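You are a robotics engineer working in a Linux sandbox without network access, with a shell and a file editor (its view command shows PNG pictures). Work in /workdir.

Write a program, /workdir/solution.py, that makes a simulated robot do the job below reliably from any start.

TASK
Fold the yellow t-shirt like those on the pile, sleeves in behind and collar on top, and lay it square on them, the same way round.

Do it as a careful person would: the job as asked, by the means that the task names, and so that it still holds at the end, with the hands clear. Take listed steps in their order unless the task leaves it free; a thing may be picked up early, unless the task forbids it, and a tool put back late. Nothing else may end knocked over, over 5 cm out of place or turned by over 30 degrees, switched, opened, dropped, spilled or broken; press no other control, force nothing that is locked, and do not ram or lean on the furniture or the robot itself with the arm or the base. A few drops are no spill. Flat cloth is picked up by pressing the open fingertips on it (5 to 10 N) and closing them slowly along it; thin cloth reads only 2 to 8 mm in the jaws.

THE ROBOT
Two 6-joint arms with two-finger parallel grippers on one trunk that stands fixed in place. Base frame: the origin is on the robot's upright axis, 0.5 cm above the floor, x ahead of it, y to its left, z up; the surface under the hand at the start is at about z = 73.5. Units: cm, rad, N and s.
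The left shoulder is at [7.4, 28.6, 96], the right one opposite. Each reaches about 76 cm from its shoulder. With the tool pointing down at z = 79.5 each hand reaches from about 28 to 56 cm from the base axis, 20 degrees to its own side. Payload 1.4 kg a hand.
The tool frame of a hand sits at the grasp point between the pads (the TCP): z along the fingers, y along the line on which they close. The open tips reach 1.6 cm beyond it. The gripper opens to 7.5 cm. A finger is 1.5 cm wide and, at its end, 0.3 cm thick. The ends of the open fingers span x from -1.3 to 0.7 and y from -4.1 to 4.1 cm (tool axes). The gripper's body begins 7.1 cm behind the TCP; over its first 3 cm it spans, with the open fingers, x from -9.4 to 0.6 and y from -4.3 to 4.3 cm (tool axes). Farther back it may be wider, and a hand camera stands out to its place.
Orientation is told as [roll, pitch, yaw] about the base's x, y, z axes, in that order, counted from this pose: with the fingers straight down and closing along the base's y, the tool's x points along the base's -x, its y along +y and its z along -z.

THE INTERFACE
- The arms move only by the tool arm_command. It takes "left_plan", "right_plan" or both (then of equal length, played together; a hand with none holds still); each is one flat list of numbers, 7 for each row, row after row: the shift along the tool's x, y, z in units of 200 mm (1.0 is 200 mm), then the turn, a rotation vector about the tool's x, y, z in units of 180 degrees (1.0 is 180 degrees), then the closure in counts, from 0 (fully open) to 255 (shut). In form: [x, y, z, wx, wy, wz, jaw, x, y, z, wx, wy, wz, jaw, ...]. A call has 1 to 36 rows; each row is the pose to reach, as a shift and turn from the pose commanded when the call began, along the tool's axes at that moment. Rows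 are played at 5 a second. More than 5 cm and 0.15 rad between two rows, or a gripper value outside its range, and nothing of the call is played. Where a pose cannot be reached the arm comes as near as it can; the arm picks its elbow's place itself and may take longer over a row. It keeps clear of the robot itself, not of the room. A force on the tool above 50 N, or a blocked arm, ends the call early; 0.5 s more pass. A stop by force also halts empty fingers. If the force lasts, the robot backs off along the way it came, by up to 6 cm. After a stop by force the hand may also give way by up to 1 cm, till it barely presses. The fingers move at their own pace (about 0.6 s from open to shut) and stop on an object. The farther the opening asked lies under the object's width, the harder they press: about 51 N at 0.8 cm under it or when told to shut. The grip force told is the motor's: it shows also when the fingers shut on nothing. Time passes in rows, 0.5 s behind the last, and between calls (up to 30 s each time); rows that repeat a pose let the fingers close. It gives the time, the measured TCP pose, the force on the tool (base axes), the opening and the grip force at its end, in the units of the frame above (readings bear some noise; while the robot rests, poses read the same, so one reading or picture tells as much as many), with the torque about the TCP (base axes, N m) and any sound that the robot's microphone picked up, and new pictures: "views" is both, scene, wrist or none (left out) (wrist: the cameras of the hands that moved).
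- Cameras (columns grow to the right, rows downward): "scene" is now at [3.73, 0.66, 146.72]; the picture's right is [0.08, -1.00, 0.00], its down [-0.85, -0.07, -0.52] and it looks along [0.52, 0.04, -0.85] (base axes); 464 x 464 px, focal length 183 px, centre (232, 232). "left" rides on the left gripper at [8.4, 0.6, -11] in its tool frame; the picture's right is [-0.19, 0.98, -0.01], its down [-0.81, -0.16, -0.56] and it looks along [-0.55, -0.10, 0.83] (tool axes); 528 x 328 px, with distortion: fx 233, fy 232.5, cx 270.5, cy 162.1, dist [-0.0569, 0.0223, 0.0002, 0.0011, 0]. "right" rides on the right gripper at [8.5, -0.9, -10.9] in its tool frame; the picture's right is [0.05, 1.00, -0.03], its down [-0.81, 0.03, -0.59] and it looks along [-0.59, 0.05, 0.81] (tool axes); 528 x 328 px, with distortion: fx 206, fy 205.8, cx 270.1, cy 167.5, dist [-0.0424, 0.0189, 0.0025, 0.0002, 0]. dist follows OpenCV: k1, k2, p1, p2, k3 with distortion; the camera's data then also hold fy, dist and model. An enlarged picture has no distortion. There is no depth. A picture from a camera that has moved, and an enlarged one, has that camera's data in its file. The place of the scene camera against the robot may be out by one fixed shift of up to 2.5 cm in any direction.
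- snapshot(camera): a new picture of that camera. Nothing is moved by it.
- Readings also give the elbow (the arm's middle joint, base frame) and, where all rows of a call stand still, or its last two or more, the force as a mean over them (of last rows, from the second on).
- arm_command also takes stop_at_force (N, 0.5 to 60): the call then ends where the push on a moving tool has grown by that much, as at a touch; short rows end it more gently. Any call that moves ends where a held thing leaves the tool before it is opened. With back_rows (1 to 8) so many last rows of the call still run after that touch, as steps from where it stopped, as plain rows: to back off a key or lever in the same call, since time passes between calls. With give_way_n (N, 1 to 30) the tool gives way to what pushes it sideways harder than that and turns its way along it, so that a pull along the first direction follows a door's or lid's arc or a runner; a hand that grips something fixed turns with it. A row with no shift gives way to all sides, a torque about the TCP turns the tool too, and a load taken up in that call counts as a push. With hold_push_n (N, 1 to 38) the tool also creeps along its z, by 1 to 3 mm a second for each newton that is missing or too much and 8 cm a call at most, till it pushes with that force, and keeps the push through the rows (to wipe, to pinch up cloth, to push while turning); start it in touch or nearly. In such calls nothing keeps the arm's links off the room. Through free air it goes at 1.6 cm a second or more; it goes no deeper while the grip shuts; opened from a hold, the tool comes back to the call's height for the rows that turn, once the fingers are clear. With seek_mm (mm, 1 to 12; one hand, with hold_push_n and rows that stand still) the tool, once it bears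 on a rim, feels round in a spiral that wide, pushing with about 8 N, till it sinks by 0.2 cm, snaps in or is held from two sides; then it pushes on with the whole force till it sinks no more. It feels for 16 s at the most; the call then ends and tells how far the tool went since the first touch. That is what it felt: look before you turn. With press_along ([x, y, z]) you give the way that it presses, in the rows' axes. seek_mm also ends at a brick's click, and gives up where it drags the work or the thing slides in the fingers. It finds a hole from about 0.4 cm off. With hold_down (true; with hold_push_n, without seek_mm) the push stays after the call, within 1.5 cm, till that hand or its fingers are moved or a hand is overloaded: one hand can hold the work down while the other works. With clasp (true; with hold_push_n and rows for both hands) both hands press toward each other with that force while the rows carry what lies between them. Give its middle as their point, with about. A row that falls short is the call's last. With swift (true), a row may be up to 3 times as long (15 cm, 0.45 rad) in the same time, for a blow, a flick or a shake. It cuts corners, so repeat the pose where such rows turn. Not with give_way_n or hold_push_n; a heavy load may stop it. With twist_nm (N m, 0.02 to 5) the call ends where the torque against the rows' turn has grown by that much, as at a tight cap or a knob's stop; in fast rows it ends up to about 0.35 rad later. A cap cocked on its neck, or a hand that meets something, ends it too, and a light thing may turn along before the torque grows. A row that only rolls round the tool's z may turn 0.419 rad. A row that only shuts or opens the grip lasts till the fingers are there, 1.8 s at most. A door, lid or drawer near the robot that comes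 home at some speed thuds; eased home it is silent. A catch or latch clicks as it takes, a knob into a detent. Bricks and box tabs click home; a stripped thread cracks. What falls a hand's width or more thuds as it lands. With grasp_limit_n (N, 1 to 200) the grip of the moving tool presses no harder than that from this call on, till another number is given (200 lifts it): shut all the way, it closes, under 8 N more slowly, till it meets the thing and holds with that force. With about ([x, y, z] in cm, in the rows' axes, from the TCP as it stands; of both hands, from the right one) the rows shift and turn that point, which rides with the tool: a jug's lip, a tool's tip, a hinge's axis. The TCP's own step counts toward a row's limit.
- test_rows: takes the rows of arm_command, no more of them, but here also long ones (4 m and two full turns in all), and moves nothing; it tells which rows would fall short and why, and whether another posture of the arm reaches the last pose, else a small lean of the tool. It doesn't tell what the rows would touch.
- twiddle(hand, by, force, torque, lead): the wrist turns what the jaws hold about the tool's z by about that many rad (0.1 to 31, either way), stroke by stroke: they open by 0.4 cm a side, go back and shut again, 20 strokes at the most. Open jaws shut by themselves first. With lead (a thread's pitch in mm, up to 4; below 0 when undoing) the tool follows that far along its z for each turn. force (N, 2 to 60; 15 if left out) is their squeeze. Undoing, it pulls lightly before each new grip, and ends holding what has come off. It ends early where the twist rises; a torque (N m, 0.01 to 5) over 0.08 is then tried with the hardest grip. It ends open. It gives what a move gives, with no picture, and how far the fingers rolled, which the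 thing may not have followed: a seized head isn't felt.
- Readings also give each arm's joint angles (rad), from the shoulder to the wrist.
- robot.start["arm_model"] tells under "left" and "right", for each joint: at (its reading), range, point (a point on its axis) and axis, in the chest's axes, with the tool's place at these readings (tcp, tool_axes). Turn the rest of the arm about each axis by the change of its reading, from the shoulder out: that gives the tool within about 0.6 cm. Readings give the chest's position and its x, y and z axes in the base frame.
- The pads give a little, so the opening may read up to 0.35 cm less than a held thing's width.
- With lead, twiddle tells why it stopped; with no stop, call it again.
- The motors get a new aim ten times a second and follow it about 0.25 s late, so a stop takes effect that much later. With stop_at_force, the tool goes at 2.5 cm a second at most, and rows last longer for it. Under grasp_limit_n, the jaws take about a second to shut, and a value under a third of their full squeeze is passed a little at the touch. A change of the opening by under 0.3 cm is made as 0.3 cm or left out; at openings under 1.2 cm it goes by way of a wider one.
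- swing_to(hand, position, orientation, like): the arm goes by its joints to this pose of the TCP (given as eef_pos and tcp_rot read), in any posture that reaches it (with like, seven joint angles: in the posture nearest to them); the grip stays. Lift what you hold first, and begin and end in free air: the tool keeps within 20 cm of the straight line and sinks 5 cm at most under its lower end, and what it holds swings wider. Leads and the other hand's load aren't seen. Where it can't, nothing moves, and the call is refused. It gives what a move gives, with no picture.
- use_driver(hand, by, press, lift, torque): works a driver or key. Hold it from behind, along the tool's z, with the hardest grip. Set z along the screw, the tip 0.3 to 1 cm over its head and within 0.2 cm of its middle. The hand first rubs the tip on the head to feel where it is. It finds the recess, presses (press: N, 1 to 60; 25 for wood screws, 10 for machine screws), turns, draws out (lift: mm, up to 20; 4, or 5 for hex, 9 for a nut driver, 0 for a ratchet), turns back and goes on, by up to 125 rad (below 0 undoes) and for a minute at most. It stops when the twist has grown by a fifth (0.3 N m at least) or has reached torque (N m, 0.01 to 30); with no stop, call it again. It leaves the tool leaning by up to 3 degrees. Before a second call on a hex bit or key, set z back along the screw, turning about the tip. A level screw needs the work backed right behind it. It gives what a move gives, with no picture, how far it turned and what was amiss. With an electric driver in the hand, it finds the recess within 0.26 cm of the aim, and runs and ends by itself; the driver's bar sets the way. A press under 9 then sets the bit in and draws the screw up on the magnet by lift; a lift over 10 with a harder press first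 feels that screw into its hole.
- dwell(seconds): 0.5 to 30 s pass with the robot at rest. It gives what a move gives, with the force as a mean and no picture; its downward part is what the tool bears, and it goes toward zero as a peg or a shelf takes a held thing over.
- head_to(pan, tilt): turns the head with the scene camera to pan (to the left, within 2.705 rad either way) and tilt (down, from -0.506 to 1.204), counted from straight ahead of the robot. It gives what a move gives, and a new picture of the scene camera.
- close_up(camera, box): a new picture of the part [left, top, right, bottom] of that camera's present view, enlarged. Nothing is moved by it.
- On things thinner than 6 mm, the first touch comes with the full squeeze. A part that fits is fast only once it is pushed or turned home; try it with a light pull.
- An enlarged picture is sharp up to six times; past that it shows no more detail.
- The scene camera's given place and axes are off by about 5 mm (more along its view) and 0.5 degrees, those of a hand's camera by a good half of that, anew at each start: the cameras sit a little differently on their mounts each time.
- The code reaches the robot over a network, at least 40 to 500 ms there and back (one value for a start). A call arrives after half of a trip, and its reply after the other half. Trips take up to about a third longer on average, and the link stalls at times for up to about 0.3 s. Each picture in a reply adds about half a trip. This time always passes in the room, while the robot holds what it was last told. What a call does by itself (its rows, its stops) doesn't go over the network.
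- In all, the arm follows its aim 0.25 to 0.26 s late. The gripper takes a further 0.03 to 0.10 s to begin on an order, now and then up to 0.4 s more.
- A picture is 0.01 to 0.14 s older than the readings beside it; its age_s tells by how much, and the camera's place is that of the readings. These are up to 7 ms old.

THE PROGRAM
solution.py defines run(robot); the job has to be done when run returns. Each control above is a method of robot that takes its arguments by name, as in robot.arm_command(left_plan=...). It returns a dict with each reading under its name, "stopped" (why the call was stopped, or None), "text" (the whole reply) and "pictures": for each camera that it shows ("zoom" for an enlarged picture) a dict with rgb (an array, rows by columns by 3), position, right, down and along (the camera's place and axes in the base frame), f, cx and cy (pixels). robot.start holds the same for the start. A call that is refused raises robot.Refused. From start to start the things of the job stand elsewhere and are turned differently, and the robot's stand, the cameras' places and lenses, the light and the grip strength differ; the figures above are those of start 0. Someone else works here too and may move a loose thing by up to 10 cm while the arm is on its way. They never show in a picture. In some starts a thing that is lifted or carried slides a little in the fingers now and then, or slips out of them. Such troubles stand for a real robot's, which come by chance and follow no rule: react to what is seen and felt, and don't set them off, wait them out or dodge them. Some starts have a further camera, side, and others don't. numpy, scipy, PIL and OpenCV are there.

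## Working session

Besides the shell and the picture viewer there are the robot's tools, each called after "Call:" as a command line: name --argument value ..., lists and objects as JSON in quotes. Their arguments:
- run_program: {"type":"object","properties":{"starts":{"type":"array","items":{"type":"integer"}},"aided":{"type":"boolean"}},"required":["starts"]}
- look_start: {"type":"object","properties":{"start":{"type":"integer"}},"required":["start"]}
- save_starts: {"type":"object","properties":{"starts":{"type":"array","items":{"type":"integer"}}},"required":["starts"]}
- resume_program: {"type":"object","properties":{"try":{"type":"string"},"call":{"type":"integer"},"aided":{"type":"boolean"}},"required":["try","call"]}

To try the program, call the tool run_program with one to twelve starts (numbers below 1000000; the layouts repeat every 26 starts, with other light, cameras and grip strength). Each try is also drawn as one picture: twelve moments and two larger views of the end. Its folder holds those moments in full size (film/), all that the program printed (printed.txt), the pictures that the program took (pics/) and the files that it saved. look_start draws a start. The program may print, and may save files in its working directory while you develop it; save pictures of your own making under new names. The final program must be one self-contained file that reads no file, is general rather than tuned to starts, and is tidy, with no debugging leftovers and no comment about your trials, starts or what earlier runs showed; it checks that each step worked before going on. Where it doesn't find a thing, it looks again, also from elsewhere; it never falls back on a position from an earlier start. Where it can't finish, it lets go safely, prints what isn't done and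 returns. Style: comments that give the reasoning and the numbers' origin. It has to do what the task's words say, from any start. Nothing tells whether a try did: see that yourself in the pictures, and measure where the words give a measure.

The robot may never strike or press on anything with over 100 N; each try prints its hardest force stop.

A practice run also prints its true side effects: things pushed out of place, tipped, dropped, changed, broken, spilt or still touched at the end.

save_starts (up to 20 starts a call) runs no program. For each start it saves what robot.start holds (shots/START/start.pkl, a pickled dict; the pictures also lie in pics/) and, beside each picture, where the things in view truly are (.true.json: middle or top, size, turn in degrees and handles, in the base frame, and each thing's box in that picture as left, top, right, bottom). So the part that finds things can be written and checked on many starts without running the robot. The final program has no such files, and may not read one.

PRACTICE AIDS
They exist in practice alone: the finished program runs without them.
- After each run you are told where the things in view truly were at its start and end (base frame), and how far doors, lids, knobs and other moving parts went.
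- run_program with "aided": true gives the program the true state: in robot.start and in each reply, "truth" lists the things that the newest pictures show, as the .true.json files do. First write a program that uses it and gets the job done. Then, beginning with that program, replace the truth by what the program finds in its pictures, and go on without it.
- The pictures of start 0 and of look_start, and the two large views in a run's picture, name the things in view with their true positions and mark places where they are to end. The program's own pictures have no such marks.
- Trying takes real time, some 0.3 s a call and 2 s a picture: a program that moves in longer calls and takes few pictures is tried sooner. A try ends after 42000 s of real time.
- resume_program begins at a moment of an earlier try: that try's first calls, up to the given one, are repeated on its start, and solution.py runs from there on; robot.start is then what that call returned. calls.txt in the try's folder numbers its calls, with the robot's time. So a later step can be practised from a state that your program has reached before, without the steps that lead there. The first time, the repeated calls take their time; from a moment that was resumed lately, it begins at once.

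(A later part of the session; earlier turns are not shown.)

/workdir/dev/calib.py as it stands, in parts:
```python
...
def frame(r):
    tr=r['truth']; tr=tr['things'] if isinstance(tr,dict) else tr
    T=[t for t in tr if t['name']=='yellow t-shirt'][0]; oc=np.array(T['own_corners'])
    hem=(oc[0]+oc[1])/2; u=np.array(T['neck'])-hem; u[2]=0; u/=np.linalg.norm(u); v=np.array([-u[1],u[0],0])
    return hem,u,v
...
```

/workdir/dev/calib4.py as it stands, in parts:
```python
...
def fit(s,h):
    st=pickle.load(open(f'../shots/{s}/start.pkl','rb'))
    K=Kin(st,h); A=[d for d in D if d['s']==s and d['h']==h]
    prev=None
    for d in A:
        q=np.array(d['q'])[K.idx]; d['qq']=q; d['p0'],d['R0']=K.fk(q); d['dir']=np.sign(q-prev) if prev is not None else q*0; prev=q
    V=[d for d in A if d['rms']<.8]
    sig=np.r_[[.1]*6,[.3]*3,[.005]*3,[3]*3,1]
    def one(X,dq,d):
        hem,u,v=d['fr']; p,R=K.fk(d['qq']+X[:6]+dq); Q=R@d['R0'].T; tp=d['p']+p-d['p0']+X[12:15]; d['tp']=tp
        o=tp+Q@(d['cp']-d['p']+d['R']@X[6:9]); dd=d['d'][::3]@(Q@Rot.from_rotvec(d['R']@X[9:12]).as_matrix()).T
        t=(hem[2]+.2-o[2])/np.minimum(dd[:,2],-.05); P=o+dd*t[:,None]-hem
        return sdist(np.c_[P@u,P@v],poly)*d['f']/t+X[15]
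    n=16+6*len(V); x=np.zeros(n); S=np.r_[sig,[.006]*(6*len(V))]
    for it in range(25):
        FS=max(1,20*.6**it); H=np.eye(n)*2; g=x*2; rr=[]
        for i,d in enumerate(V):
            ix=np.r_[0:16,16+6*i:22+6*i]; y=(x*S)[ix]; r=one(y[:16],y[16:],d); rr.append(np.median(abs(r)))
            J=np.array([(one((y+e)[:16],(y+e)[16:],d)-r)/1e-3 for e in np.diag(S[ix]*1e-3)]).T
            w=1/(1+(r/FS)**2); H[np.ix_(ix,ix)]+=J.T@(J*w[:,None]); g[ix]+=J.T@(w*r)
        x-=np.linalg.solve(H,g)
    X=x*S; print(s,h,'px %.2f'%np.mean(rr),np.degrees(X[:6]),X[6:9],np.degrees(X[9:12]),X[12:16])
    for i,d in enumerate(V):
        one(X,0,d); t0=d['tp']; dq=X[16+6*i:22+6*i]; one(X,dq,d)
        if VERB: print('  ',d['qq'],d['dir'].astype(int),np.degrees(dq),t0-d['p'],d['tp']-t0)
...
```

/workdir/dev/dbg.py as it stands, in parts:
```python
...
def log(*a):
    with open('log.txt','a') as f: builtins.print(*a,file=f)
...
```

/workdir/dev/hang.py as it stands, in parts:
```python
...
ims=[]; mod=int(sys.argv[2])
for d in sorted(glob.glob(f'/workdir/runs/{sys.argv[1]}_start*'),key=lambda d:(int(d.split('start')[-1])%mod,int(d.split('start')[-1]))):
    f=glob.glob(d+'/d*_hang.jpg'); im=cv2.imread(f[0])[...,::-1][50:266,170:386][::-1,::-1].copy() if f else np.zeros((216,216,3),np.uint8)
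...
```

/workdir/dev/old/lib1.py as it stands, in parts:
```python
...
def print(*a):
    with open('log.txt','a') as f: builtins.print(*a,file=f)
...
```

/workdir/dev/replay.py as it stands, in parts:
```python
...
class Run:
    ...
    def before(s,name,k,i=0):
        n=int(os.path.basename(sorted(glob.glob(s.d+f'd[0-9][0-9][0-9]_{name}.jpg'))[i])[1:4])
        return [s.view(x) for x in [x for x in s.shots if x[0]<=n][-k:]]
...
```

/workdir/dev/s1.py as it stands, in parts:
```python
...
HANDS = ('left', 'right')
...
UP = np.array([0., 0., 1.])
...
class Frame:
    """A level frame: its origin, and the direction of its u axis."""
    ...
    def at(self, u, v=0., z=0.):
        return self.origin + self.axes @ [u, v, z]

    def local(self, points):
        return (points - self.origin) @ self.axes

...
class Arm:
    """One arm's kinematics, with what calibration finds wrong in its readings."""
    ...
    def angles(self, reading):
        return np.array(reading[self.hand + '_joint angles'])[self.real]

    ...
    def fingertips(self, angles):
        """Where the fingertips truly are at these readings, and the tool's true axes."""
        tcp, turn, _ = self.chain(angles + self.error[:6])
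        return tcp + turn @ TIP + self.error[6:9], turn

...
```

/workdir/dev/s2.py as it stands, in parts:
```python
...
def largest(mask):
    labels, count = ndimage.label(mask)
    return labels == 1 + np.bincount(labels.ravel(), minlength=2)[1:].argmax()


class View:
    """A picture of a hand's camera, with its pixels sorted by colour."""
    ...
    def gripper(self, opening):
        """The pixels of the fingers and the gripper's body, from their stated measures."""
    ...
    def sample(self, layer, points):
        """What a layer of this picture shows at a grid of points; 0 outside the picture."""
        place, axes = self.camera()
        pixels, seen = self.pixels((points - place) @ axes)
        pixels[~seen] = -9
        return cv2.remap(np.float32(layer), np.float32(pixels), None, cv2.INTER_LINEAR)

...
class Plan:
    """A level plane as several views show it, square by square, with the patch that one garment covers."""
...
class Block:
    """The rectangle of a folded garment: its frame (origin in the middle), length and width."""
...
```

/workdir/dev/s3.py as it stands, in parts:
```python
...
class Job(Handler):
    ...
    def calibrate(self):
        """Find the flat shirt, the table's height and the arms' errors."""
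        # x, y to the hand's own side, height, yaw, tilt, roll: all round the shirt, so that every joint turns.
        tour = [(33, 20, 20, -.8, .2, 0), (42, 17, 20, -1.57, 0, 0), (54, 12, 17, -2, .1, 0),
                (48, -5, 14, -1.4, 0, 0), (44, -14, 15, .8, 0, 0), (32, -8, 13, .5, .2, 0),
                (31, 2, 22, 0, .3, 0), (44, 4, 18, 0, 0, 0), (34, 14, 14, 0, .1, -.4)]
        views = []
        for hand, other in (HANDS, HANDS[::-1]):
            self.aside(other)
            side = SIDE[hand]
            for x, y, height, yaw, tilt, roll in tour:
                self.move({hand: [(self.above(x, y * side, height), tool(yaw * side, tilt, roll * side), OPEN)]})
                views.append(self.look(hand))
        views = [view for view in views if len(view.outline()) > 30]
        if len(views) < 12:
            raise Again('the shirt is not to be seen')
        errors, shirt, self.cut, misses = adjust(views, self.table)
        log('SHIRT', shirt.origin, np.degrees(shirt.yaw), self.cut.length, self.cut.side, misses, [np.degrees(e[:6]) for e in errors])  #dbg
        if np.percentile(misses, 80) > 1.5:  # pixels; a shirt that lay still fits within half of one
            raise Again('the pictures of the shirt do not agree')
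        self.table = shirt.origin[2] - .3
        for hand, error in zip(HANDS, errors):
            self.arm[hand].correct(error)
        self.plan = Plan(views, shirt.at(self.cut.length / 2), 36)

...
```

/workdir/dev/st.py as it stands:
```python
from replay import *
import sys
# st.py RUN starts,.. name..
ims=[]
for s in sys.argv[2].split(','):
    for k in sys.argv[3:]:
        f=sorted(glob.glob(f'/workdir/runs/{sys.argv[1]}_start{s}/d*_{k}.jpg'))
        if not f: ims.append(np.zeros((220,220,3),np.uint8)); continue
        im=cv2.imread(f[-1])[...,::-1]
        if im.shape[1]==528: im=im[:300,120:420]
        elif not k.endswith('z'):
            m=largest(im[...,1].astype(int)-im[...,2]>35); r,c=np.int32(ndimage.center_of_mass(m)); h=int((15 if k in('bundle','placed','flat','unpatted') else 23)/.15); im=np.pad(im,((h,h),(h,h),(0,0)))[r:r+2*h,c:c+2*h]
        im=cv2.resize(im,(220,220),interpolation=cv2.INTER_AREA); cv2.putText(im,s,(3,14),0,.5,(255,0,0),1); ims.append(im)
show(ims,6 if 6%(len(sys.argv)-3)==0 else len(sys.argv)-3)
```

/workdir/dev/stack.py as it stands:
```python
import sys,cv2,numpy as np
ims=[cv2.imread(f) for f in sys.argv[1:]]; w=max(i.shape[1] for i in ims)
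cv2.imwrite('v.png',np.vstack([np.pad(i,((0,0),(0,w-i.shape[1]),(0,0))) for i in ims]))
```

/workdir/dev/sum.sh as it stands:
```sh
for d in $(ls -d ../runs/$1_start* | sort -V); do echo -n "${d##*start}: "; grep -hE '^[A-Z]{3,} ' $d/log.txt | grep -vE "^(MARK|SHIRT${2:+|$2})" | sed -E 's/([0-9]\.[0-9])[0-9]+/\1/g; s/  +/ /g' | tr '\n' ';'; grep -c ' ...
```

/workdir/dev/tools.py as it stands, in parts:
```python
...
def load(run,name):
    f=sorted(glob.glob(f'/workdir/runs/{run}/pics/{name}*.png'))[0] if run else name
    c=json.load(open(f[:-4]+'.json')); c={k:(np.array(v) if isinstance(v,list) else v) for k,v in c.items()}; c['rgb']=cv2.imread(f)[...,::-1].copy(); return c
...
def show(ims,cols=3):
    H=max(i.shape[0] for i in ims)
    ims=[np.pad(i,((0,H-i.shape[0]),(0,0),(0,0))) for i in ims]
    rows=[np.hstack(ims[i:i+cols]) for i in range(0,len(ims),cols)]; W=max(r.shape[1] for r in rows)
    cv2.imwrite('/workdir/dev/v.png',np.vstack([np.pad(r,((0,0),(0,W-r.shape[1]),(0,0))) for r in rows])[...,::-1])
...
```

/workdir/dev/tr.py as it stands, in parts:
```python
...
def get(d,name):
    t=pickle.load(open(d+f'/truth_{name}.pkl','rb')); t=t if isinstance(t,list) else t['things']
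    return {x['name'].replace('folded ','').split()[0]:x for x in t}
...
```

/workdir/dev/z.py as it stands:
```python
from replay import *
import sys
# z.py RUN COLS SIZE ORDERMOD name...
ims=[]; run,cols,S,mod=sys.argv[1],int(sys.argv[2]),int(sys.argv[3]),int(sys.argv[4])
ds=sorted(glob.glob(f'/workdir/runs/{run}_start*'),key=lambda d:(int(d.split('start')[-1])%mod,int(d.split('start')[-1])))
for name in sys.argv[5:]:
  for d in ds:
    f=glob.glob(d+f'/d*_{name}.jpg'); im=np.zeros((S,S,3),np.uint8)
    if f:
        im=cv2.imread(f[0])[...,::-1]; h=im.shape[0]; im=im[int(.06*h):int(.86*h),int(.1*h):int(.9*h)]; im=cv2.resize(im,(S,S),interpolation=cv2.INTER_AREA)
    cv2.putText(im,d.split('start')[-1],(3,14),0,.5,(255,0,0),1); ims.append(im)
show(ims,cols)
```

```bash
cd /workdir/dev; ./sum.sh 028 'PILE|PLACED|WIDTH|EDGES'; python fin.py 028 placed 2; cp v.png a.png; python z.py 028 6 216 2 placedz; python stack.py a.png v.png; python tr.py 028 placed | tail -2; for s in 6 12; do grep -B3 -A1 -E 'AGAIN|RETRY' ../runs/028_start$s/log.txt | cut -c1-330; done
```

```text
0: BUNDLE 18.6 15.8 2.4;GRIP [-1.2 -0.2 0.5] 90 1.5 0.0;0
1: BUNDLE 19.2 17.7 0.2;GRIP [-2. -0.1 -0.7] 82 1.5 -0.4;0
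2: BUNDLE 18.3 17.0 -0.6;GRIP [-1.6 -0.3 -0.9] 86 1.5 -0.5;0
3: BUNDLE 18.9 16.8 -2.5;GRIP [-1.4 -0.2 -0.1] 66 1.5 1.3;0
5: BUNDLE 18.3 16.4 -1.9;GRIP [-1.7 -0.2 0.4] 83 1.5 0.0;0
6: RETRY {'left': 0};AGAIN fold_in_half a move ended early: stopped in row 3 (left hand): the held thing left the tool; the commanded pose is now the measured one;BUNDLE 18.5 17.6 1.4;GRIP [-1.1 0.2 -0.2] 87 1.5 -0.0;0
8: BUNDLE 19.1 17.0 0.2;GRIP [-1.5 -0.1 -0.4] 84 1.5 -0.7;0
9: BUNDLE 18.5 17.9 -2.4;GRIP [-1.6 -0.2 -0.5] 85 1.5 0.1;0
11: BUNDLE 19.3 17.1 0.8;GRIP [-1.6 -0.1 -0.3] 81 1.5 -0.4;0
12: RETRY {'left': 0};RETRY {'left': 0};BUNDLE 17.5 17.3 -6.0;GRIP [-1.3 -0.1 0.2] 86 1.5 1.1;9
14: BUNDLE 18.8 16.8 2.0;GRIP [-1.4 -0.1 -0.4] 90 1.5 0.4;0
15: BUNDLE 18.8 17.4 2.3;GRIP [-1.3 0.7 -0.2] 84 1.5 -0.0;0
  0 size +1.6 -0.3 off -0.8 +0.6 yaw  -4 stick 1.0 0.2 fill 0.91 over +1.9 -0.4 +1.2 +1.0
  2 size +0.8 +0.4 off -1.0 -1.3 yaw  +0 stick 1.3 0.2 fill 0.88 over +1.5 +1.6 +0.7 -0.9
  6 size +1.4 +0.2 off -0.3 -0.5 yaw  +4 stick 0.8 0.2 fill 0.89 over +1.1 +1.2 +1.5 -0.3
  8 size +1.7 +0.7 off -0.8 +1.8 yaw  -4 stick 0.8 0.7 fill 0.87 over +2.0 -0.5 +1.0 +2.2
 12 size +1.6 +0.7 off -0.2 +0.4 yaw  +4 stick 1.1 0.6 fill 0.83 over +1.4 +0.6 +1.4 +0.9
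 14 size +1.2 -0.5 off -0.8 -1.3 yaw  +1 stick 0.6 0.3 fill 0.89 over +1.5 +1.6 +0.4 -1.6
  1 size +0.9 +1.0 off -1.1 +0.3 yaw  +4 stick 0.7 0.5 fill 0.89 over +1.6 +0.3 +0.2 +1.8
  3 size +0.9 +0.1 off -0.7 +0.5 yaw  +3 stick 0.7 0.2 fill 0.89 over +1.2 -0.3 +0.5 +0.7
  5 size +2.2 +0.1 off +0.1 -0.6 yaw  +3 stick 1.1 0.3 fill 0.86 over +1.2 +1.0 +2.5 -0.5
  9 size +1.1 +0.7 off +0.4 -0.3 yaw  +6 stick 0.9 0.8 fill 0.85 over +0.1 +0.9 +2.3 +0.8
 11 size +0.7 +0.9 off -1.4 -1.8 yaw  -5 stick 0.6 0.3 fill 0.91 over +2.2 +2.9 -0.2 -0.8
 15 size +1.6 +0.5 off -0.0 +0.1 yaw  +3 stick 1.2 0.6 fill 0.86 over +0.9 +0.6 +1.8 +1.2
med hem [8.5 4.5 6.3 -5.2] slv [-0.8 2.3 0.9 -4.7] neck [8.6 -0.4 0.8] c [-1.8 -0.3 0.8] top [3.1 -0.0 0.8 -0.3 0.6]
std hem [0.7 1.3 1.1 1.4] slv [1.1 2.2 0.9 1.1] neck [0.8 1.1 0.3] c [0.5 0.8 0.1] top [0.7 0.8 1.3 1.0 1.0]
  change 0.0
132 pinch/set_down [707s t=173.0]  |l [27.8  5.8  0.6] lean25 lev4 F[0.3 1.1 9.1] o4.54 |r [27.5 -4.9  1.2] lean26 lev-5 F[ 0.  -1.4 12.2] o4.54 
133 fold_in_half/pinch [741s t=175.5]  |l [29.   5.7  0.4] lean25 lev3 F[-1.8  1.6 10. ] o0.0 |r [28.5 -4.9  1.2] lean26 lev-4 F[-3.4 -0.2  9.6] o0.59 
RETRY {'left': 0}
134 fold_in_half/pinch [769s t=177.5]  |l [27.7  5.9  4.1] lean25 lev5 F[ 0.8  0.2 -1.5] o4.51 
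--
139 pinch/set_down [823s t=181.5]  |l [27.8  5.7  0.6] lean26 lev5 F[ 0.2  1.2 11.3] o5.38 
140 fold_in_half/pinch [862s t=184.3]  |l [29.   5.9  0.4] lean26 lev3 F[-3.3  1.1  9.7] o0.14 
141 fold_over/haul [878s t=185.6] stopped in row 3 (left hand): the held thing left the tool; the commanded pose is now the measured one |l [31.3  5.6  3.4] lean25 lev2 F[ 0.5 -1.3 -1.2] o0.08 |r [30.7 -5.3  3.3] lean25 lev-2 F[-0.7  0.2 -1.2] o0.59 ['stopped in row 3 (left hand): the held thing left the tool; the commanded pose
AGAIN fold_in_half a move ended early: stopped in row 3 (left hand): the held thing left the tool; the commanded pose is now the measured one
142 work/let_go [886s t=186.3]  |l [31.3  5.6  3.3] lean25 lev2 F[ 0.2 -0.4 -1.6] o0.08 |r [30.6 -5.3  3.2] lean25 lev-2 F[-1.   1.   0.3] o0.59 
135 pinch/set_down [827s t=191.7]  |l [28.8  5.2  3.3] lean22 lev4 F[1.5 4.4 1. ] o4.55 |r [27.8 -5.2  1.4] lean25 lev-5 F[-1.6 -6.1 10.7] o4.52 ['left hand out of reach, approached as far as the arm can: row 1 (row 1: the arm would meet the other arm; short by 0.5 cm and 0.0 rad)']
136 pinch/set_down [837s t=192.6]  |l [28.6  5.2  3.1] lean22 lev3 F[1.5 6.2 5.8] o4.52 |r [27.8 -5.2  1.4] lean25 lev-5 F[-2.6 -7.5 19.2] o4.52 
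137 fold_in_half/pinch [861s t=194.7]  |l [29.3  5.7  4.3] lean21 lev1 F[-1.6  1.1 -0.8] o0.0 |r [29.2 -4.8  1.4] lean26 lev-4 F[-2.6 -1.9 10.4] o0.42 
RETRY {'left': 0}
138 fold_in_half/pinch [878s t=196.1]  |l [28.9  3.7  6.2] lean24 lev3 F[ 0.3  0.1 -1.1] o4.47 ['left hand out of reach, approached as far as the arm can: row 4 (row 4: the arm would meet the other arm; short by 0.5 cm and 0.0 rad)']
--
  change 0.0
146 pinch/set_down [954s t=202.9]  |l [28.8  2.5  2.6] lean30 lev2 F[-3.3 16.8 25.2] o5.38 
147 fold_in_half/pinch [985s t=205.4]  |l [28.4  4.5  1.8] lean25 lev-1 F[-6.6  6.1 10.4] o0.0 
RETRY {'left': 0}
148 fold_in_half/pinch [1008s t=207.4]  |l [28.5  4.4  5.6] lean24 lev3 F[ 0.2  0.5 -0.4] o5.38 
```

View /workdir/dev/v.png

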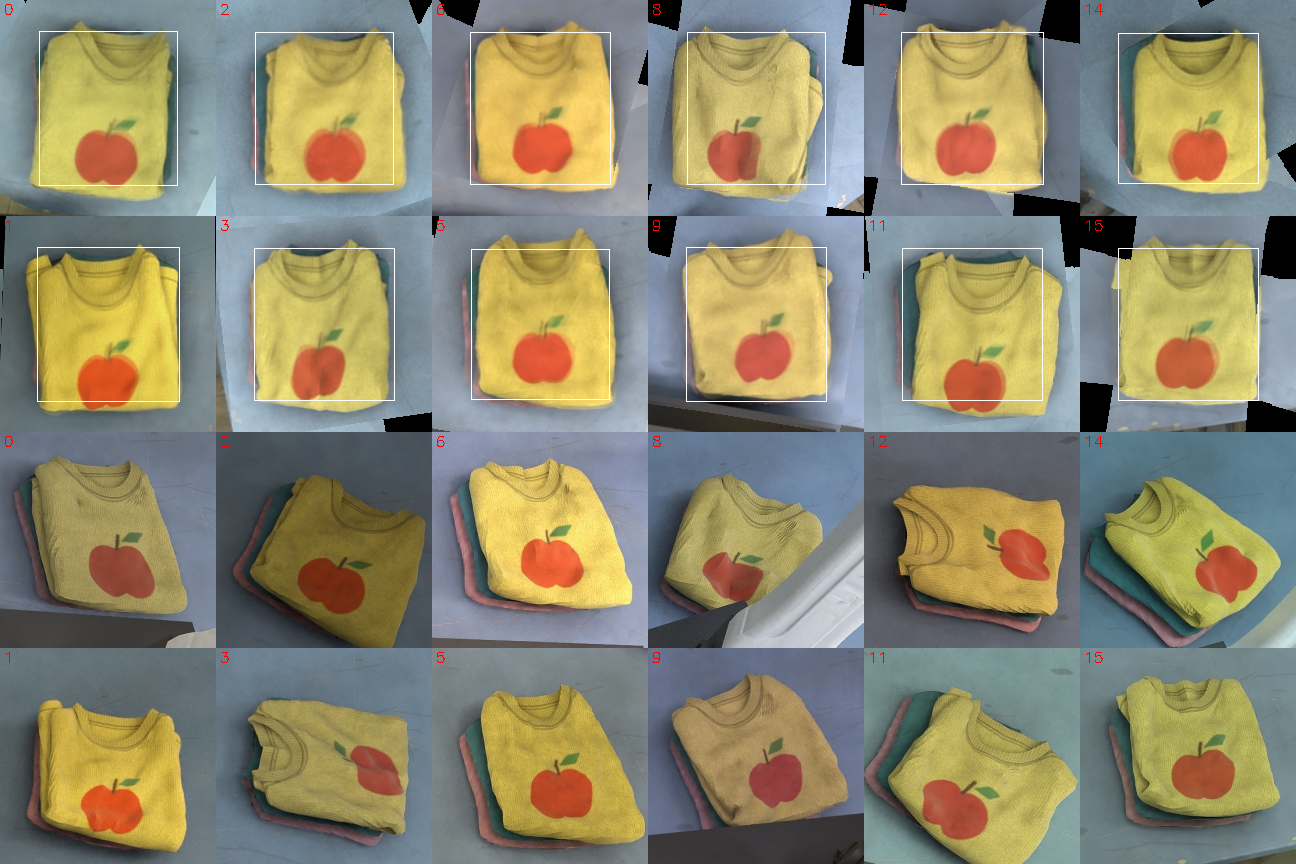

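```bash
cd /workdir/dev; cp s3.py old/s3_028.py; python tr.py 028 unpatted placed | cut -c1-4,52-100; python st.py 028 6,12 creased strip2 bundlez; cp v.png a.png; python - <<'E'
from replay import *
ims=[]
for s,ns in ((6,(129,139)),(12,(127,146))):
    r=Run(f'028_start{s}')
    sh=[x for x in r.shots if ns[0]-2<=x[0]<=ns[1] and x[2]=='left'][::2]
    for x in sh[:2]: ims.append(cv2.imread(x[3])[...,::-1][20:300,100:430].copy())
show(ims,4)
E
python stack.py a.png v.png; grep -h 'fold_in_half/pinch' ../runs/02[5-8]_start*/log.txt | grep '|l.*|r' | sed -E 's/.*\|l \[([^]]*)\].* o([0-9.]+) \|r \[([^]]*)\].* o([0-9.]+).*/\1 \2 \3 \4/' | awk '{printf "%.1f:%.2f/%.2f ", $2-$6,$4,$8}'; grep -l 'meet the other' ../runs/02[4-8]_start*/log.txt
```

```text
unpa
  0 neck [9.2 -1.6 0.2] c [-1.4 0.2 1.5] top [5.3 0.3
  1 neck [8.7 0.5 1.0] c [-1.8 -0.0 1.4] top [5.9 0.1
  2 neck [8.8 -1.4 0.2] c [-1.4 -1.2 1.5] top [4.6 0.
  3 neck [8.2 0.5 1.1] c [-1.8 -0.2 1.5] top [4.4 0.8
  5 eck [10.5 -0.3 0.0] c [-0.9 -0.9 1.6] top [4.1 0.
  6 eck [8.6 1.0 0.3] c [-1.2 -0.8 1.6] top [4.4 0.7 
  8 neck [8.2 -3.2 0.5] c [-2.1 -2.1 1.4] top [4.6 -1
  9 neck [9.3 1.3 0.2] c [-0.7 0.0 1.5] top [7.0 2.7 
 11  neck [8.2 -1.9 0.3] c [-2.1 -2.0 1.3] top [4.3 -
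 12  neck [9.0 0.1 0.6] c [-1.6 -0.4 1.6] top [4.6 0.
 14 neck [8.2 -0.8 0.3] c [-1.8 -1.1 1.5] top [4.8 -0
 15 neck [10.1 0.3 1.1] c [-0.4 -0.1 1.6] top [6.2 2.
med neck [8.7 -0.1 0.3] c [-1.5 -0.6 1.5] top [4.6 0.
std k [0.7 1.3 0.4] c [0.5 0.7 0.1] top [0.9 0.9 1.6 
plac
  0 neck [8.8 -1.4 0.7] c [-1.8 0.5 0.7] top [3.0 0.1
  1 neck [7.6 0.0 1.1] c [-2.5 -0.0 0.8] top [3.2 -0.
  2 neck [8.4 -1.8 0.6] c [-1.9 -1.4 0.9] top [3.3 -0
  3 neck [8.0 0.6 1.4] c [-1.9 0.2 0.8] top [2.9 0.2 
  5 eck [10.3 -0.9 0.7] c [-1.2 -1.2 0.7] top [2.5 -0
  6 eck [8.7 0.6 0.7] c [-1.4 -0.9 0.7] top [2.7 -0.0
  8 neck [8.4 0.6 0.6] c [-2.2 0.0 0.9] top [5.4 -0.3
  9 eck [9.5 0.9 0.6] c [-0.7 -0.3 0.8] top [3.9 1.5 
 11  neck [7.5 -2.5 0.9] c [-2.5 -2.0 0.6] top [3.1 -
 12  neck [9.2 0.1 1.1] c [-1.4 -0.3 0.7] top [2.9 0.
 14  neck [8.2 -1.1 0.8] c [-1.9 -1.5 0.7] top [3.1 -
 15 neck [9.6 -0.7 1.2] c [-1.0 -0.2 0.9] top [3.7 1.
med neck [8.6 -0.4 0.8] c [-1.8 -0.3 0.8] top [3.1 -0
std k [0.8 1.1 0.3] c [0.5 0.8 0.1] top [0.7 0.8 1.3 
12.7:0.52/0.55 12.0:0.44/0.54 11.4:0.33/0.41 12.3:0.39/0.44 10.8:0.44/0.55 12.3:0.52/0.44 13.1:0.43/0.54 10.6:0.21/0.49 10.9:0.45/0.35 12.8:0.50/0.31 13.0:0.43/0.53 13.5:0.36/0.35 11.0:0.43/0.57 11.9:0.53/0.44 11.7:0.41/0.41 11.4:0.39/0.47 12.7:0.46/0.46 12.1:0.44/0.28 12.0:0.50/0.54 11.5:0.49/0.63 10.5:0.49/0.46 11.5:0.56/0.45 11.6:0.38/0.55 12.1:0.25/0.49 11.9:0.57/0.57 11.4:0.48/0.42 12.5:0.41/0.41 10.7:0.44/0.31 11.4:0.41/0.53 11.8:0.56/0.24 11.6:0.43/0.58 11.1:0.24/0.49 10.8:0.41/0.42 11.9:0.20/0.62 11.8:0.48/0.62 12.2:0.22/0.25 11.0:0.31/0.59 12.7:0.42/0.44 12.0:0.41/0.41 10.5:0.00/0.42 11.9:0.51/0.44 12.1:0.24/0.48 13.1:0.54/0.22 10.8:0.24/0.45 11.2:0.15/0.34 10.6:0.00/0.59 10.6:0.17/0.56 11.2:0.31/0.48 12.9:0.33/0.33 ../runs/028_start12/log.txt
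```

View /workdir/dev/v.png

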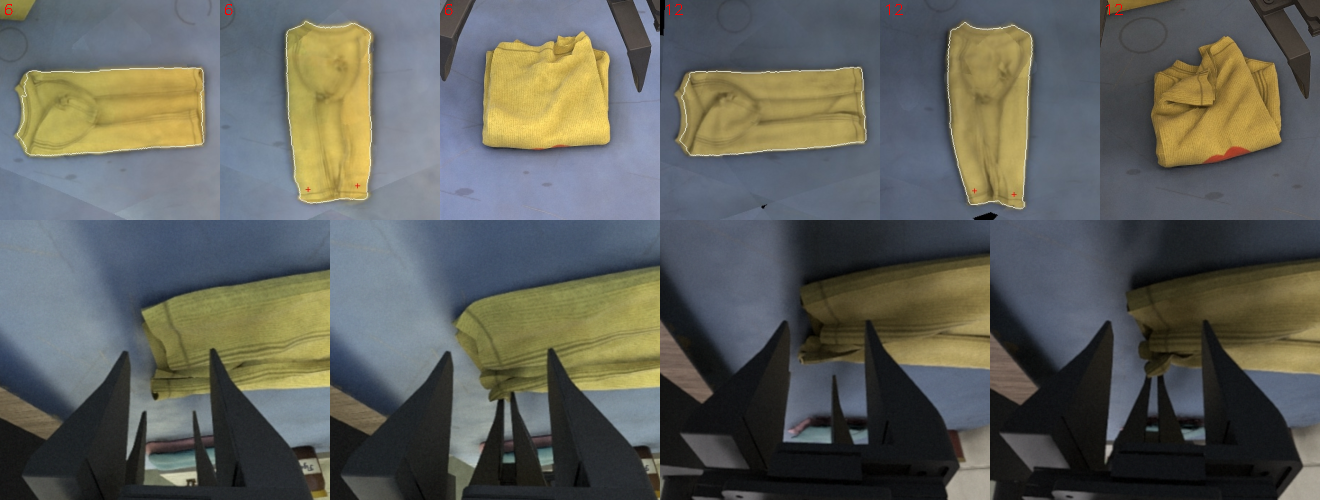

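```bash
cd /workdir/dev; cat > lat.py <<'E'
from replay import *
import sys
np.set_printoptions(precision=1,formatter={'float':lambda x:f'{x:5.1f}'})
def get(d,name):
    t=pickle.load(open(d+f'/truth_{name}.pkl','rb')); t=t if isinstance(t,list) else t['things']
    return {x['name'].replace('folded ','').split()[0]:x for x in t}
for d in sorted(glob.glob(f'/workdir/runs/{sys.argv[1]}_start*'),key=lambda d:int(d.split('start')[-1])):
    r=Run(d.split('/')[-1]); line=[l for l in open(d+'/log.txt') if l.startswith('PILE')][-1]; c=np.array(line.split('[')[1].split(']')[0].split(),float); F=Frame(c,np.radians(float(line.split(']')[1].split()[0])))
    a=r.arm['right']; rec=[x for x in r.rec if x['tag']=='lay/haul'][-1]; tip,R=a.fingertips(a.angles(rec))
    each=[F.local(Block(Plan([v],c,22,'pile'),F.yaw).frame.origin)[1] for v in r.before('pile',3,-1)]
    B=Block(Plan(r.before('unpatted',3,-1),F.at(0,0,1.5),22),F.yaw); T=get(d,'unpatted')
    tv=(np.array(T['yellow']['centre'])-T['teal']['centre'])@F.axes
    print(d.split('start')[-1].rjust(3),'tip',F.local(tip),'z',R[:,2]@F.axes*10,'views',np.array(each),'seen',F.local(B.frame.origin)[:2],'true',tv[:2],'cal',F.local(np.array(T['teal']['centre']))[:2], 'yaw %.0f'%np.degrees(B.frame.yaw-F.yaw))
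E
python lat.py 028
```

```text
  0 tip [ -2.9  -0.7   4.9] z [ -0.9  -0.4  -9.9] views [ -0.2   0.4   0.3] seen [ -0.2   0.3] true [ -1.4   0.3] cal [  2.7   0.3] yaw -5
  1 tip [ -0.5   4.4   5.8] z [ -0.0  -4.8  -8.7] views [ -0.1  -0.1   0.3] seen [  0.4   0.1] true [  0.0   1.8] cal [  0.4   0.2] yaw -1
  2 tip [ -0.5   3.7   4.8] z [ -0.9  -3.7  -9.2] views [  0.1  -0.0   0.1] seen [ -0.8   0.1] true [ -1.2   1.4] cal [  0.7   1.2] yaw -2
  3 tip [  0.2  -4.7   5.2] z [  0.1   5.6  -8.3] views [ -0.0   0.4  -0.1] seen [  0.4   0.0] true [  0.3  -1.8] cal [ -0.2   0.9] yaw 1
  5 tip [ -3.9  -0.6   5.6] z [  4.3   0.4  -9.0] views [  0.2   0.1   0.0] seen [  0.7  -0.2] true [ -0.9  -0.9] cal [ -0.8   0.8] yaw 3
  6 tip [ -3.5  -0.7   5.3] z [  3.8  -0.4  -9.2] views [ -0.1   0.0   0.0] seen [  0.5  -0.6] true [ -1.2  -0.8] cal [  1.6   1.1] yaw 3
  8 tip [ -0.3   3.9   4.8] z [ -5.6   0.4  -8.3] views [  0.1  -0.1  -0.2] seen [ -2.6   0.8] true [ -2.1   2.2] cal [  0.6   0.0] yaw -8
  9 tip [ -4.1  -0.4   5.1] z [ -1.4   0.9  -9.9] views [ -0.1   0.3   0.1] seen [  0.8   0.4] true [ -0.7   0.0] cal [  0.6   0.9] yaw 9
 11 tip [ -0.1   5.0   5.3] z [ -1.4  -3.1  -9.4] views [  0.0   0.1   0.1] seen [ -1.6   0.7] true [ -1.9   2.1] cal [  1.1   0.2] yaw -5
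 12 tip [  0.3  -3.0   5.5] z [  0.8   4.7  -8.8] views [ -0.0  -0.0  -0.0] seen [  0.1   0.4] true [  0.5  -1.5] cal [ -0.5   1.1] yaw -3
 14 tip [ -3.8  -0.5   5.2] z [  3.4   0.6  -9.4] views [ -0.0  -0.1   0.0] seen [ -0.6  -0.7] true [ -1.8  -1.1] cal [  1.4   1.4] yaw 1
 15 tip [ -0.6   4.7   5.4] z [  0.7  -4.3  -9.0] views [  0.2  -0.2   0.0] seen [ -0.6  -0.9] true [ -0.1   0.4] cal [  1.1  -1.4] yaw -2
```

```bash
cd /workdir/dev; ls -d ../runs/*_start34; python - <<'E'
from replay import *
r=Run('020_start34'); vs=r.before('bundle',4); ims=[]
for v in vs:
    ims.append(cv2.resize(v.rgb,(330,205)))
for v in vs:
    im=v.rgb.copy(); im[v.shirt&v.clear]=(255,255,255); ims.append(cv2.resize(im,(330,205)))
    logs = np.log(cv2.GaussianBlur(v.rgb.astype(np.float32), (0, 0), .8) + 4); g=v.gripper(7.5)
    red, yellow = (x - np.median(x[g]) for x in (logs[..., 0] - logs[..., 1], logs[..., 1] - logs[..., 2]))
    m=largest((yellow>.25)&v.clear); print(np.median(v.rgb[g],0),np.percentile(red[m],(5,50,95)),np.percentile(yellow[m],(5,50,95)))
show(ims,4)
E
```

```text
../runs/020_start34
[46. 42. 42.] [0.12 0.14 0.16] [0.4  0.46 0.48]
[56. 53. 44.] [0.08 0.1  0.13] [0.3  0.39 0.44]
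[51. 46. 46.] [0.09 0.12 0.15] [0.31 0.41 0.43]
[65. 62. 53.] [0.08 0.11 0.13] [0.3  0.39 0.42]
```

View /workdir/dev/v.png

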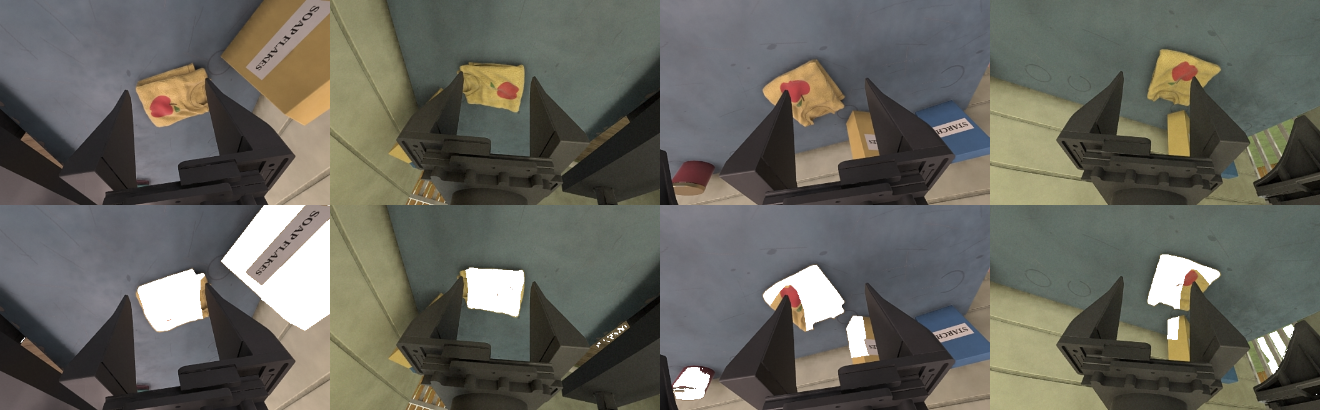

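```bash
cd /workdir; ls shots | sort -n | tr '\n' ' '; ls shots/$(ls shots | head -1) shots/$(ls shots | head -1)/pics; head -c 700 shots/$(ls shots | head -1)/pics/*right.true.json
```

```text
0 1 2 3 4 5 6 7 8 9 10 11 12 13 14 15 16 17 18 19 20 21 22 23 24 25 shots/0:
pics
start.pkl

shots/0/pics:
000_left.json
000_left.png
000_left.true.json
000_right.json
000_right.png
000_right.true.json
000_scene.json
000_scene.png
000_scene.true.json
{"time_s": 0.0, "things": [{"name": "yellow t-shirt", "centre": [49.4, -4.1, 73.7], "corners": [[28.6, -18.7, 73.7], [59.1, -27.3, 73.8], [60.0, 18.7, 73.8], [29.2, 11.4, 73.6]], "top_z": 74.3, "own_corners": [[29.2, 11.4, 73.6], [28.6, -18.7, 73.7], [59.1, -27.3, 73.8], [60.0, 18.7, 73.8]], "lies_open": 1.0, "neck": [67.4, -4.4, 73.6], "box": [236, 92, 470, 268]}, {"name": "folded teal t-shirt", "centre": [29.6, -41.2, 76.4], "corners": [[20.2, -48.3, 76.1], [37.7, -49.4, 77.0], [36.6, -32.7, 77.0], [19.3, -35.4, 76.4]], "top_z": 77.4, "box": [43, 5, 209, 157]}, {"name": "folded pink t-shirt", "centre": [29.0, -40.7, 74.4], "corners": [[19.2, -47.3, 74.2], [36.6, -49.1, 75.2], [36.3, -32.6,
```

Call:
save_starts --starts '[5000,5001,5002,5003,5004,5005,5006,5007,5008,5009,5010,5011,5012,5013,5014,5015,5016,5017,5018,5019]'

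```text
shots/5000: start.pkl, pics/000_scene.true.json, pics/000_right.true.json, pics/000_left.true.json
shots/5001: start.pkl, pics/000_scene.true.json, pics/000_right.true.json, pics/000_left.true.json
shots/5002: start.pkl, pics/000_scene.true.json, pics/000_right.true.json, pics/000_left.true.json
shots/5003: start.pkl, pics/000_scene.true.json, pics/000_right.true.json, pics/000_left.true.json
shots/5004: start.pkl, pics/000_scene.true.json, pics/000_right.true.json, pics/000_left.true.json
shots/5005: start.pkl, pics/000_scene.true.json, pics/000_right.true.json, pics/000_left.true.json
shots/5006: start.pkl, pics/000_scene.true.json, pics/000_right.true.json, pics/000_left.true.json
shots/5007: start.pkl, pics/000_scene.true.json, pics/000_right.true.json, pics/000_left.true.json
shots/5008: start.pkl, pics/000_scene.true.json, pics/000_right.true.json, pics/000_left.true.json
shots/5009: start.pkl, pics/000_scene.true.json, pics/000_right.true.json, pics/000_left.true.json
shots/5010: start.pkl, pics/000_scene.true.json, pics/000_right.true.json, pics/000_left.true.json
shots/5011: start.pkl, pics/000_scene.true.json, pics/000_right.true.json, pics/000_left.true.json
shots/5012: start.pkl, pics/000_scene.true.json, pics/000_right.true.json, pics/000_left.true.json
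shots/5013: start.pkl, pics/000_scene.true.json, pics/000_right.true.json, pics/000_left.true.json
shots/5014: start.pkl, pics/000_scene.true.json, pics/000_right.true.json, pics/000_left.true.json
shots/5015: start.pkl, pics/000_scene.true.json, pics/000_right.true.json, pics/000_left.true.json
shots/5016: start.pkl, pics/000_scene.true.json, pics/000_right.true.json, pics/000_left.true.json
shots/5017: start.pkl, pics/000_scene.true.json, pics/000_right.true.json, pics/000_left.true.json
shots/5018: start.pkl, pics/000_scene.true.json, pics/000_right.true.json, pics/000_left.true.json
shots/5019: start.pkl, pics/000_scene.true.json, pics/000_right.true.json, pics/000_left.true.json
```

Call:
save_starts --starts '[5020,5021,5022,5023,5024,5025,5026,5027,5028,5029,5030,5031,5032,5033,5034,5035,5036,5037,5038,5039]'

```text
shots/5020: start.pkl, pics/000_scene.true.json, pics/000_right.true.json, pics/000_left.true.json
shots/5021: start.pkl, pics/000_scene.true.json, pics/000_right.true.json, pics/000_left.true.json
shots/5022: start.pkl, pics/000_scene.true.json, pics/000_right.true.json, pics/000_left.true.json
shots/5023: start.pkl, pics/000_scene.true.json, pics/000_right.true.json, pics/000_left.true.json
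shots/5024: start.pkl, pics/000_scene.true.json, pics/000_right.true.json, pics/000_left.true.json
shots/5025: start.pkl, pics/000_scene.true.json, pics/000_right.true.json, pics/000_left.true.json
shots/5026: start.pkl, pics/000_scene.true.json, pics/000_right.true.json, pics/000_left.true.json
shots/5027: start.pkl, pics/000_scene.true.json, pics/000_right.true.json, pics/000_left.true.json
shots/5028: start.pkl, pics/000_scene.true.json, pics/000_right.true.json, pics/000_left.true.json
shots/5029: start.pkl, pics/000_scene.true.json, pics/000_right.true.json, pics/000_left.true.json
shots/5030: start.pkl, pics/000_scene.true.json, pics/000_right.true.json, pics/000_left.true.json
shots/5031: start.pkl, pics/000_scene.true.json, pics/000_right.true.json, pics/000_left.true.json
shots/5032: start.pkl, pics/000_scene.true.json, pics/000_right.true.json, pics/000_left.true.json
shots/5033: start.pkl, pics/000_scene.true.json, pics/000_right.true.json, pics/000_left.true.json
shots/5034: start.pkl, pics/000_scene.true.json, pics/000_right.true.json, pics/000_left.true.json
shots/5035: start.pkl, pics/000_scene.true.json, pics/000_right.true.json, pics/000_left.true.json
shots/5036: start.pkl, pics/000_scene.true.json, pics/000_right.true.json, pics/000_left.true.json
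shots/5037: start.pkl, pics/000_scene.true.json, pics/000_right.true.json, pics/000_left.true.json
shots/5038: start.pkl, pics/000_scene.true.json, pics/000_right.true.json, pics/000_left.true.json
shots/5039: start.pkl, pics/000_scene.true.json, pics/000_right.true.json, pics/000_left.true.json
```

Call:
save_starts --starts '[5040,5041,5042,5043,5044,5045,5046,5047,5048,5049,5050,5051,5052,5053,5054,5055,5056,5057,5058,5059]'

```text
shots/5040: start.pkl, pics/000_scene.true.json, pics/000_right.true.json, pics/000_left.true.json
shots/5041: start.pkl, pics/000_scene.true.json, pics/000_right.true.json, pics/000_left.true.json
shots/5042: start.pkl, pics/000_scene.true.json, pics/000_right.true.json, pics/000_left.true.json
shots/5043: start.pkl, pics/000_scene.true.json, pics/000_right.true.json, pics/000_left.true.json
shots/5044: start.pkl, pics/000_scene.true.json, pics/000_right.true.json, pics/000_left.true.json
shots/5045: start.pkl, pics/000_scene.true.json, pics/000_right.true.json, pics/000_left.true.json
shots/5046: start.pkl, pics/000_scene.true.json, pics/000_right.true.json, pics/000_left.true.json
shots/5047: start.pkl, pics/000_scene.true.json, pics/000_right.true.json, pics/000_left.true.json
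shots/5048: start.pkl, pics/000_scene.true.json, pics/000_right.true.json, pics/000_left.true.json
shots/5049: start.pkl, pics/000_scene.true.json, pics/000_right.true.json, pics/000_left.true.json
shots/5050: start.pkl, pics/000_scene.true.json, pics/000_right.true.json, pics/000_left.true.json
shots/5051: start.pkl, pics/000_scene.true.json, pics/000_right.true.json, pics/000_left.true.json
shots/5052: start.pkl, pics/000_scene.true.json, pics/000_right.true.json, pics/000_left.true.json
shots/5053: start.pkl, pics/000_scene.true.json, pics/000_right.true.json, pics/000_left.true.json
shots/5054: start.pkl, pics/000_scene.true.json, pics/000_right.true.json, pics/000_left.true.json
shots/5055: start.pkl, pics/000_scene.true.json, pics/000_right.true.json, pics/000_left.true.json
shots/5056: start.pkl, pics/000_scene.true.json, pics/000_right.true.json, pics/000_left.true.json
shots/5057: start.pkl, pics/000_scene.true.json, pics/000_right.true.json, pics/000_left.true.json
shots/5058: start.pkl, pics/000_scene.true.json, pics/000_right.true.json, pics/000_left.true.json
shots/5059: start.pkl, pics/000_scene.true.json, pics/000_right.true.json, pics/000_left.true.json
```

```bash
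cd /workdir/dev; cat > col.py <<'E'
from replay import *
import sys
S=[];P=[];ims={}
for d in sorted(glob.glob('/workdir/shots/*'),key=lambda d:int(d.split('/')[-1])):
    n=int(d.split('/')[-1]); st=pickle.load(open(d+'/start.pkl','rb'))
    for h in HANDS:
        v=View(st['pictures'][h],st,Arm(st,h)); T={x['name'].replace('folded ','').split()[0]:x for x in json.load(open(d+f'/pics/000_{h}.true.json'))['things']}
        logs = np.log(cv2.GaussianBlur(v.rgb.astype(np.float32), (0, 0), .8) + 4); g=v.gripper(7.5)
        red, yellow = (x - np.median(x[g]) for x in (logs[..., 0] - logs[..., 1], logs[..., 1] - logs[..., 2]))
        def at(pts):
            pts=pts[None]; c=v.sample(v.clear,pts)>.99
            return [np.median(v.sample(l,pts)[c]) if c.sum()>15 else np.nan for l in (red,yellow)]+[np.mean(v.sample(l,pts)[c]) if c.sum()>15 else np.nan for l in (v.shirt,v.pile,v.rgb.max(2))]
        grid=np.array([(a,b,0) for a in np.linspace(-1,1,11) for b in np.linspace(-1,1,11)])
        if 'yellow' in T:
            y=T['yellow']; o=np.array(y['own_corners']); u=np.array(y['neck'])-o[:2].mean(0); F=Frame(o[:2].mean(0),np.arctan2(u[1],u[0]))
            ring=np.array([F.at(a,s*b) for a in np.linspace(3,15,9) for b in (20,21,22) for s in(1,)])
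            S.append([n,h=='right',*at(np.array(y['centre'])+grid*10),*at(ring)[:2],np.linalg.norm(u),np.linalg.norm(o[0]-o[1])]); ims[n,h=='right']=v
        if 'teal' in T and h=='right': P.append([n,1,*at(np.array(T['teal']['centre'])+grid*4+UP),*T['teal']['centre'][:2]])
S=np.array(S,float);P=np.array(P,float)
print('shirt red,yellow,isshirt,ispile,bright | table red,yellow | len,w'); print(np.nanpercentile(S[:,2:],(0,2,10,50,90,98,100),axis=0))
print('pile'); print(np.nanpercentile(P[:,2:],(0,2,10,50,90,98,100),axis=0))
sel=[S[i] for i in np.argsort(S[:,3])[:4]]+[S[i] for i in np.argsort(-S[:,2])[:2]]+[S[i] for i in np.argsort(S[:,7])[:2]]+[P[i] for i in np.argsort(P[:,5])[:6]]+[P[i] for i in np.argsort(-P[:,3])[:2]]
out=[]
for s in sel:
    print(s); v=ims[int(s[0]),bool(s[1])]; im=v.rgb.copy()
    for m,c in ((v.shirt,(255,255,255)),(v.pile,(255,0,255))): cv2.drawContours(im,cv2.findContours(np.uint8(m&v.clear),cv2.RETR_LIST,cv2.CHAIN_APPROX_NONE)[0],-1,c,1)
    im=cv2.resize(im,(330,205),interpolation=cv2.INTER_AREA); cv2.putText(im,str(int(s[0])),(3,14),0,.5,(255,0,0),1); out.append(im)
show(out,4)
E
python col.py
```

```text
shirt red,yellow,isshirt,ispile,bright | table red,yellow | len,w
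[[  0.     0.4    0.99   0.   112.38  -0.24  -0.28  38.44  30.06]
 [  0.05   0.41   1.     0.   123.84  -0.23  -0.24  38.44  30.06]
 [  0.06   0.45   1.     0.   137.75  -0.19  -0.2   38.46  30.08]
 [  0.1    0.57   1.     0.   164.76  -0.15  -0.14  38.5   30.12]
 [  0.14   0.7    1.     0.   194.49  -0.1   -0.09  38.56  30.14]
 [  0.16   0.81   1.     0.   221.96  -0.09  -0.06  38.58  30.16]
 [  0.17   0.87   1.     0.   254.39  -0.09  -0.04  38.58  30.17]]
pile
[[ -0.5   -0.1    0.     0.88  74.4   24.2  -54.4 ]
 [ -0.47  -0.09   0.     0.92  82.44  24.2  -54.4 ]
 [ -0.45  -0.07   0.     0.97  91.15  29.6  -48.75]
 [ -0.39  -0.03   0.     1.   110.93  36.2  -41.5 ]
 [ -0.33   0.02   0.     1.   134.1   42.05 -31.  ]
 [ -0.31   0.04   0.     1.   156.92  48.5  -28.3 ]
 [ -0.3    0.05   0.     1.   173.7   48.5  -28.3 ]]
[5040.      1.      0.14    0.4     1.      0.    160.98   -0.17   -0.11   38.47   30.11]
[5027.      1.      0.1     0.4     1.      0.    171.44   -0.11   -0.14   38.57   30.08]
[5021.      1.      0.12    0.4     1.      0.    181.41   -0.17   -0.14   38.45   30.14]
[5021.      0.      0.12    0.41    1.      0.    172.59   -0.13   -0.13   38.45   30.14]
[5015.      0.      0.17    0.64    1.      0.    143.94   -0.11   -0.18   38.49   30.11]
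[5000.      0.      0.17    0.59    1.      0.    135.66   -0.11   -0.17   38.44   30.13]
[5042.      0.      0.12    0.53    1.      0.    165.2    -0.24   -0.08   38.51   30.1 ]
[  1.     1.     0.08   0.87   1.     0.   217.97  -0.23  -0.12  38.48  30.12]
[ 24.     1.    -0.36  -0.07   0.     0.88 126.94  48.5  -28.3 ]
[5041.      1.     -0.31   -0.07    0.      0.91  112.07   38.7   -44.4 ]
[5006.      1.     -0.36    0.02    0.      0.92  109.7    31.4   -48.7 ]
[5015.      1.     -0.4     0.04    0.      0.93   91.15   38.7   -44.4 ]
[ 23.     1.    -0.37   0.01   0.     0.94 134.4   38.7  -44.4 ]
[ 22.     1.    -0.33  -0.03   0.     0.95  86.65  36.8  -42.  ]
[5038.      1.     -0.36    0.05    0.      0.98  110.93   40.8   -45.6 ]
[5021.      1.     -0.35    0.04    0.      1.    107.19   33.7   -35.5 ]
```

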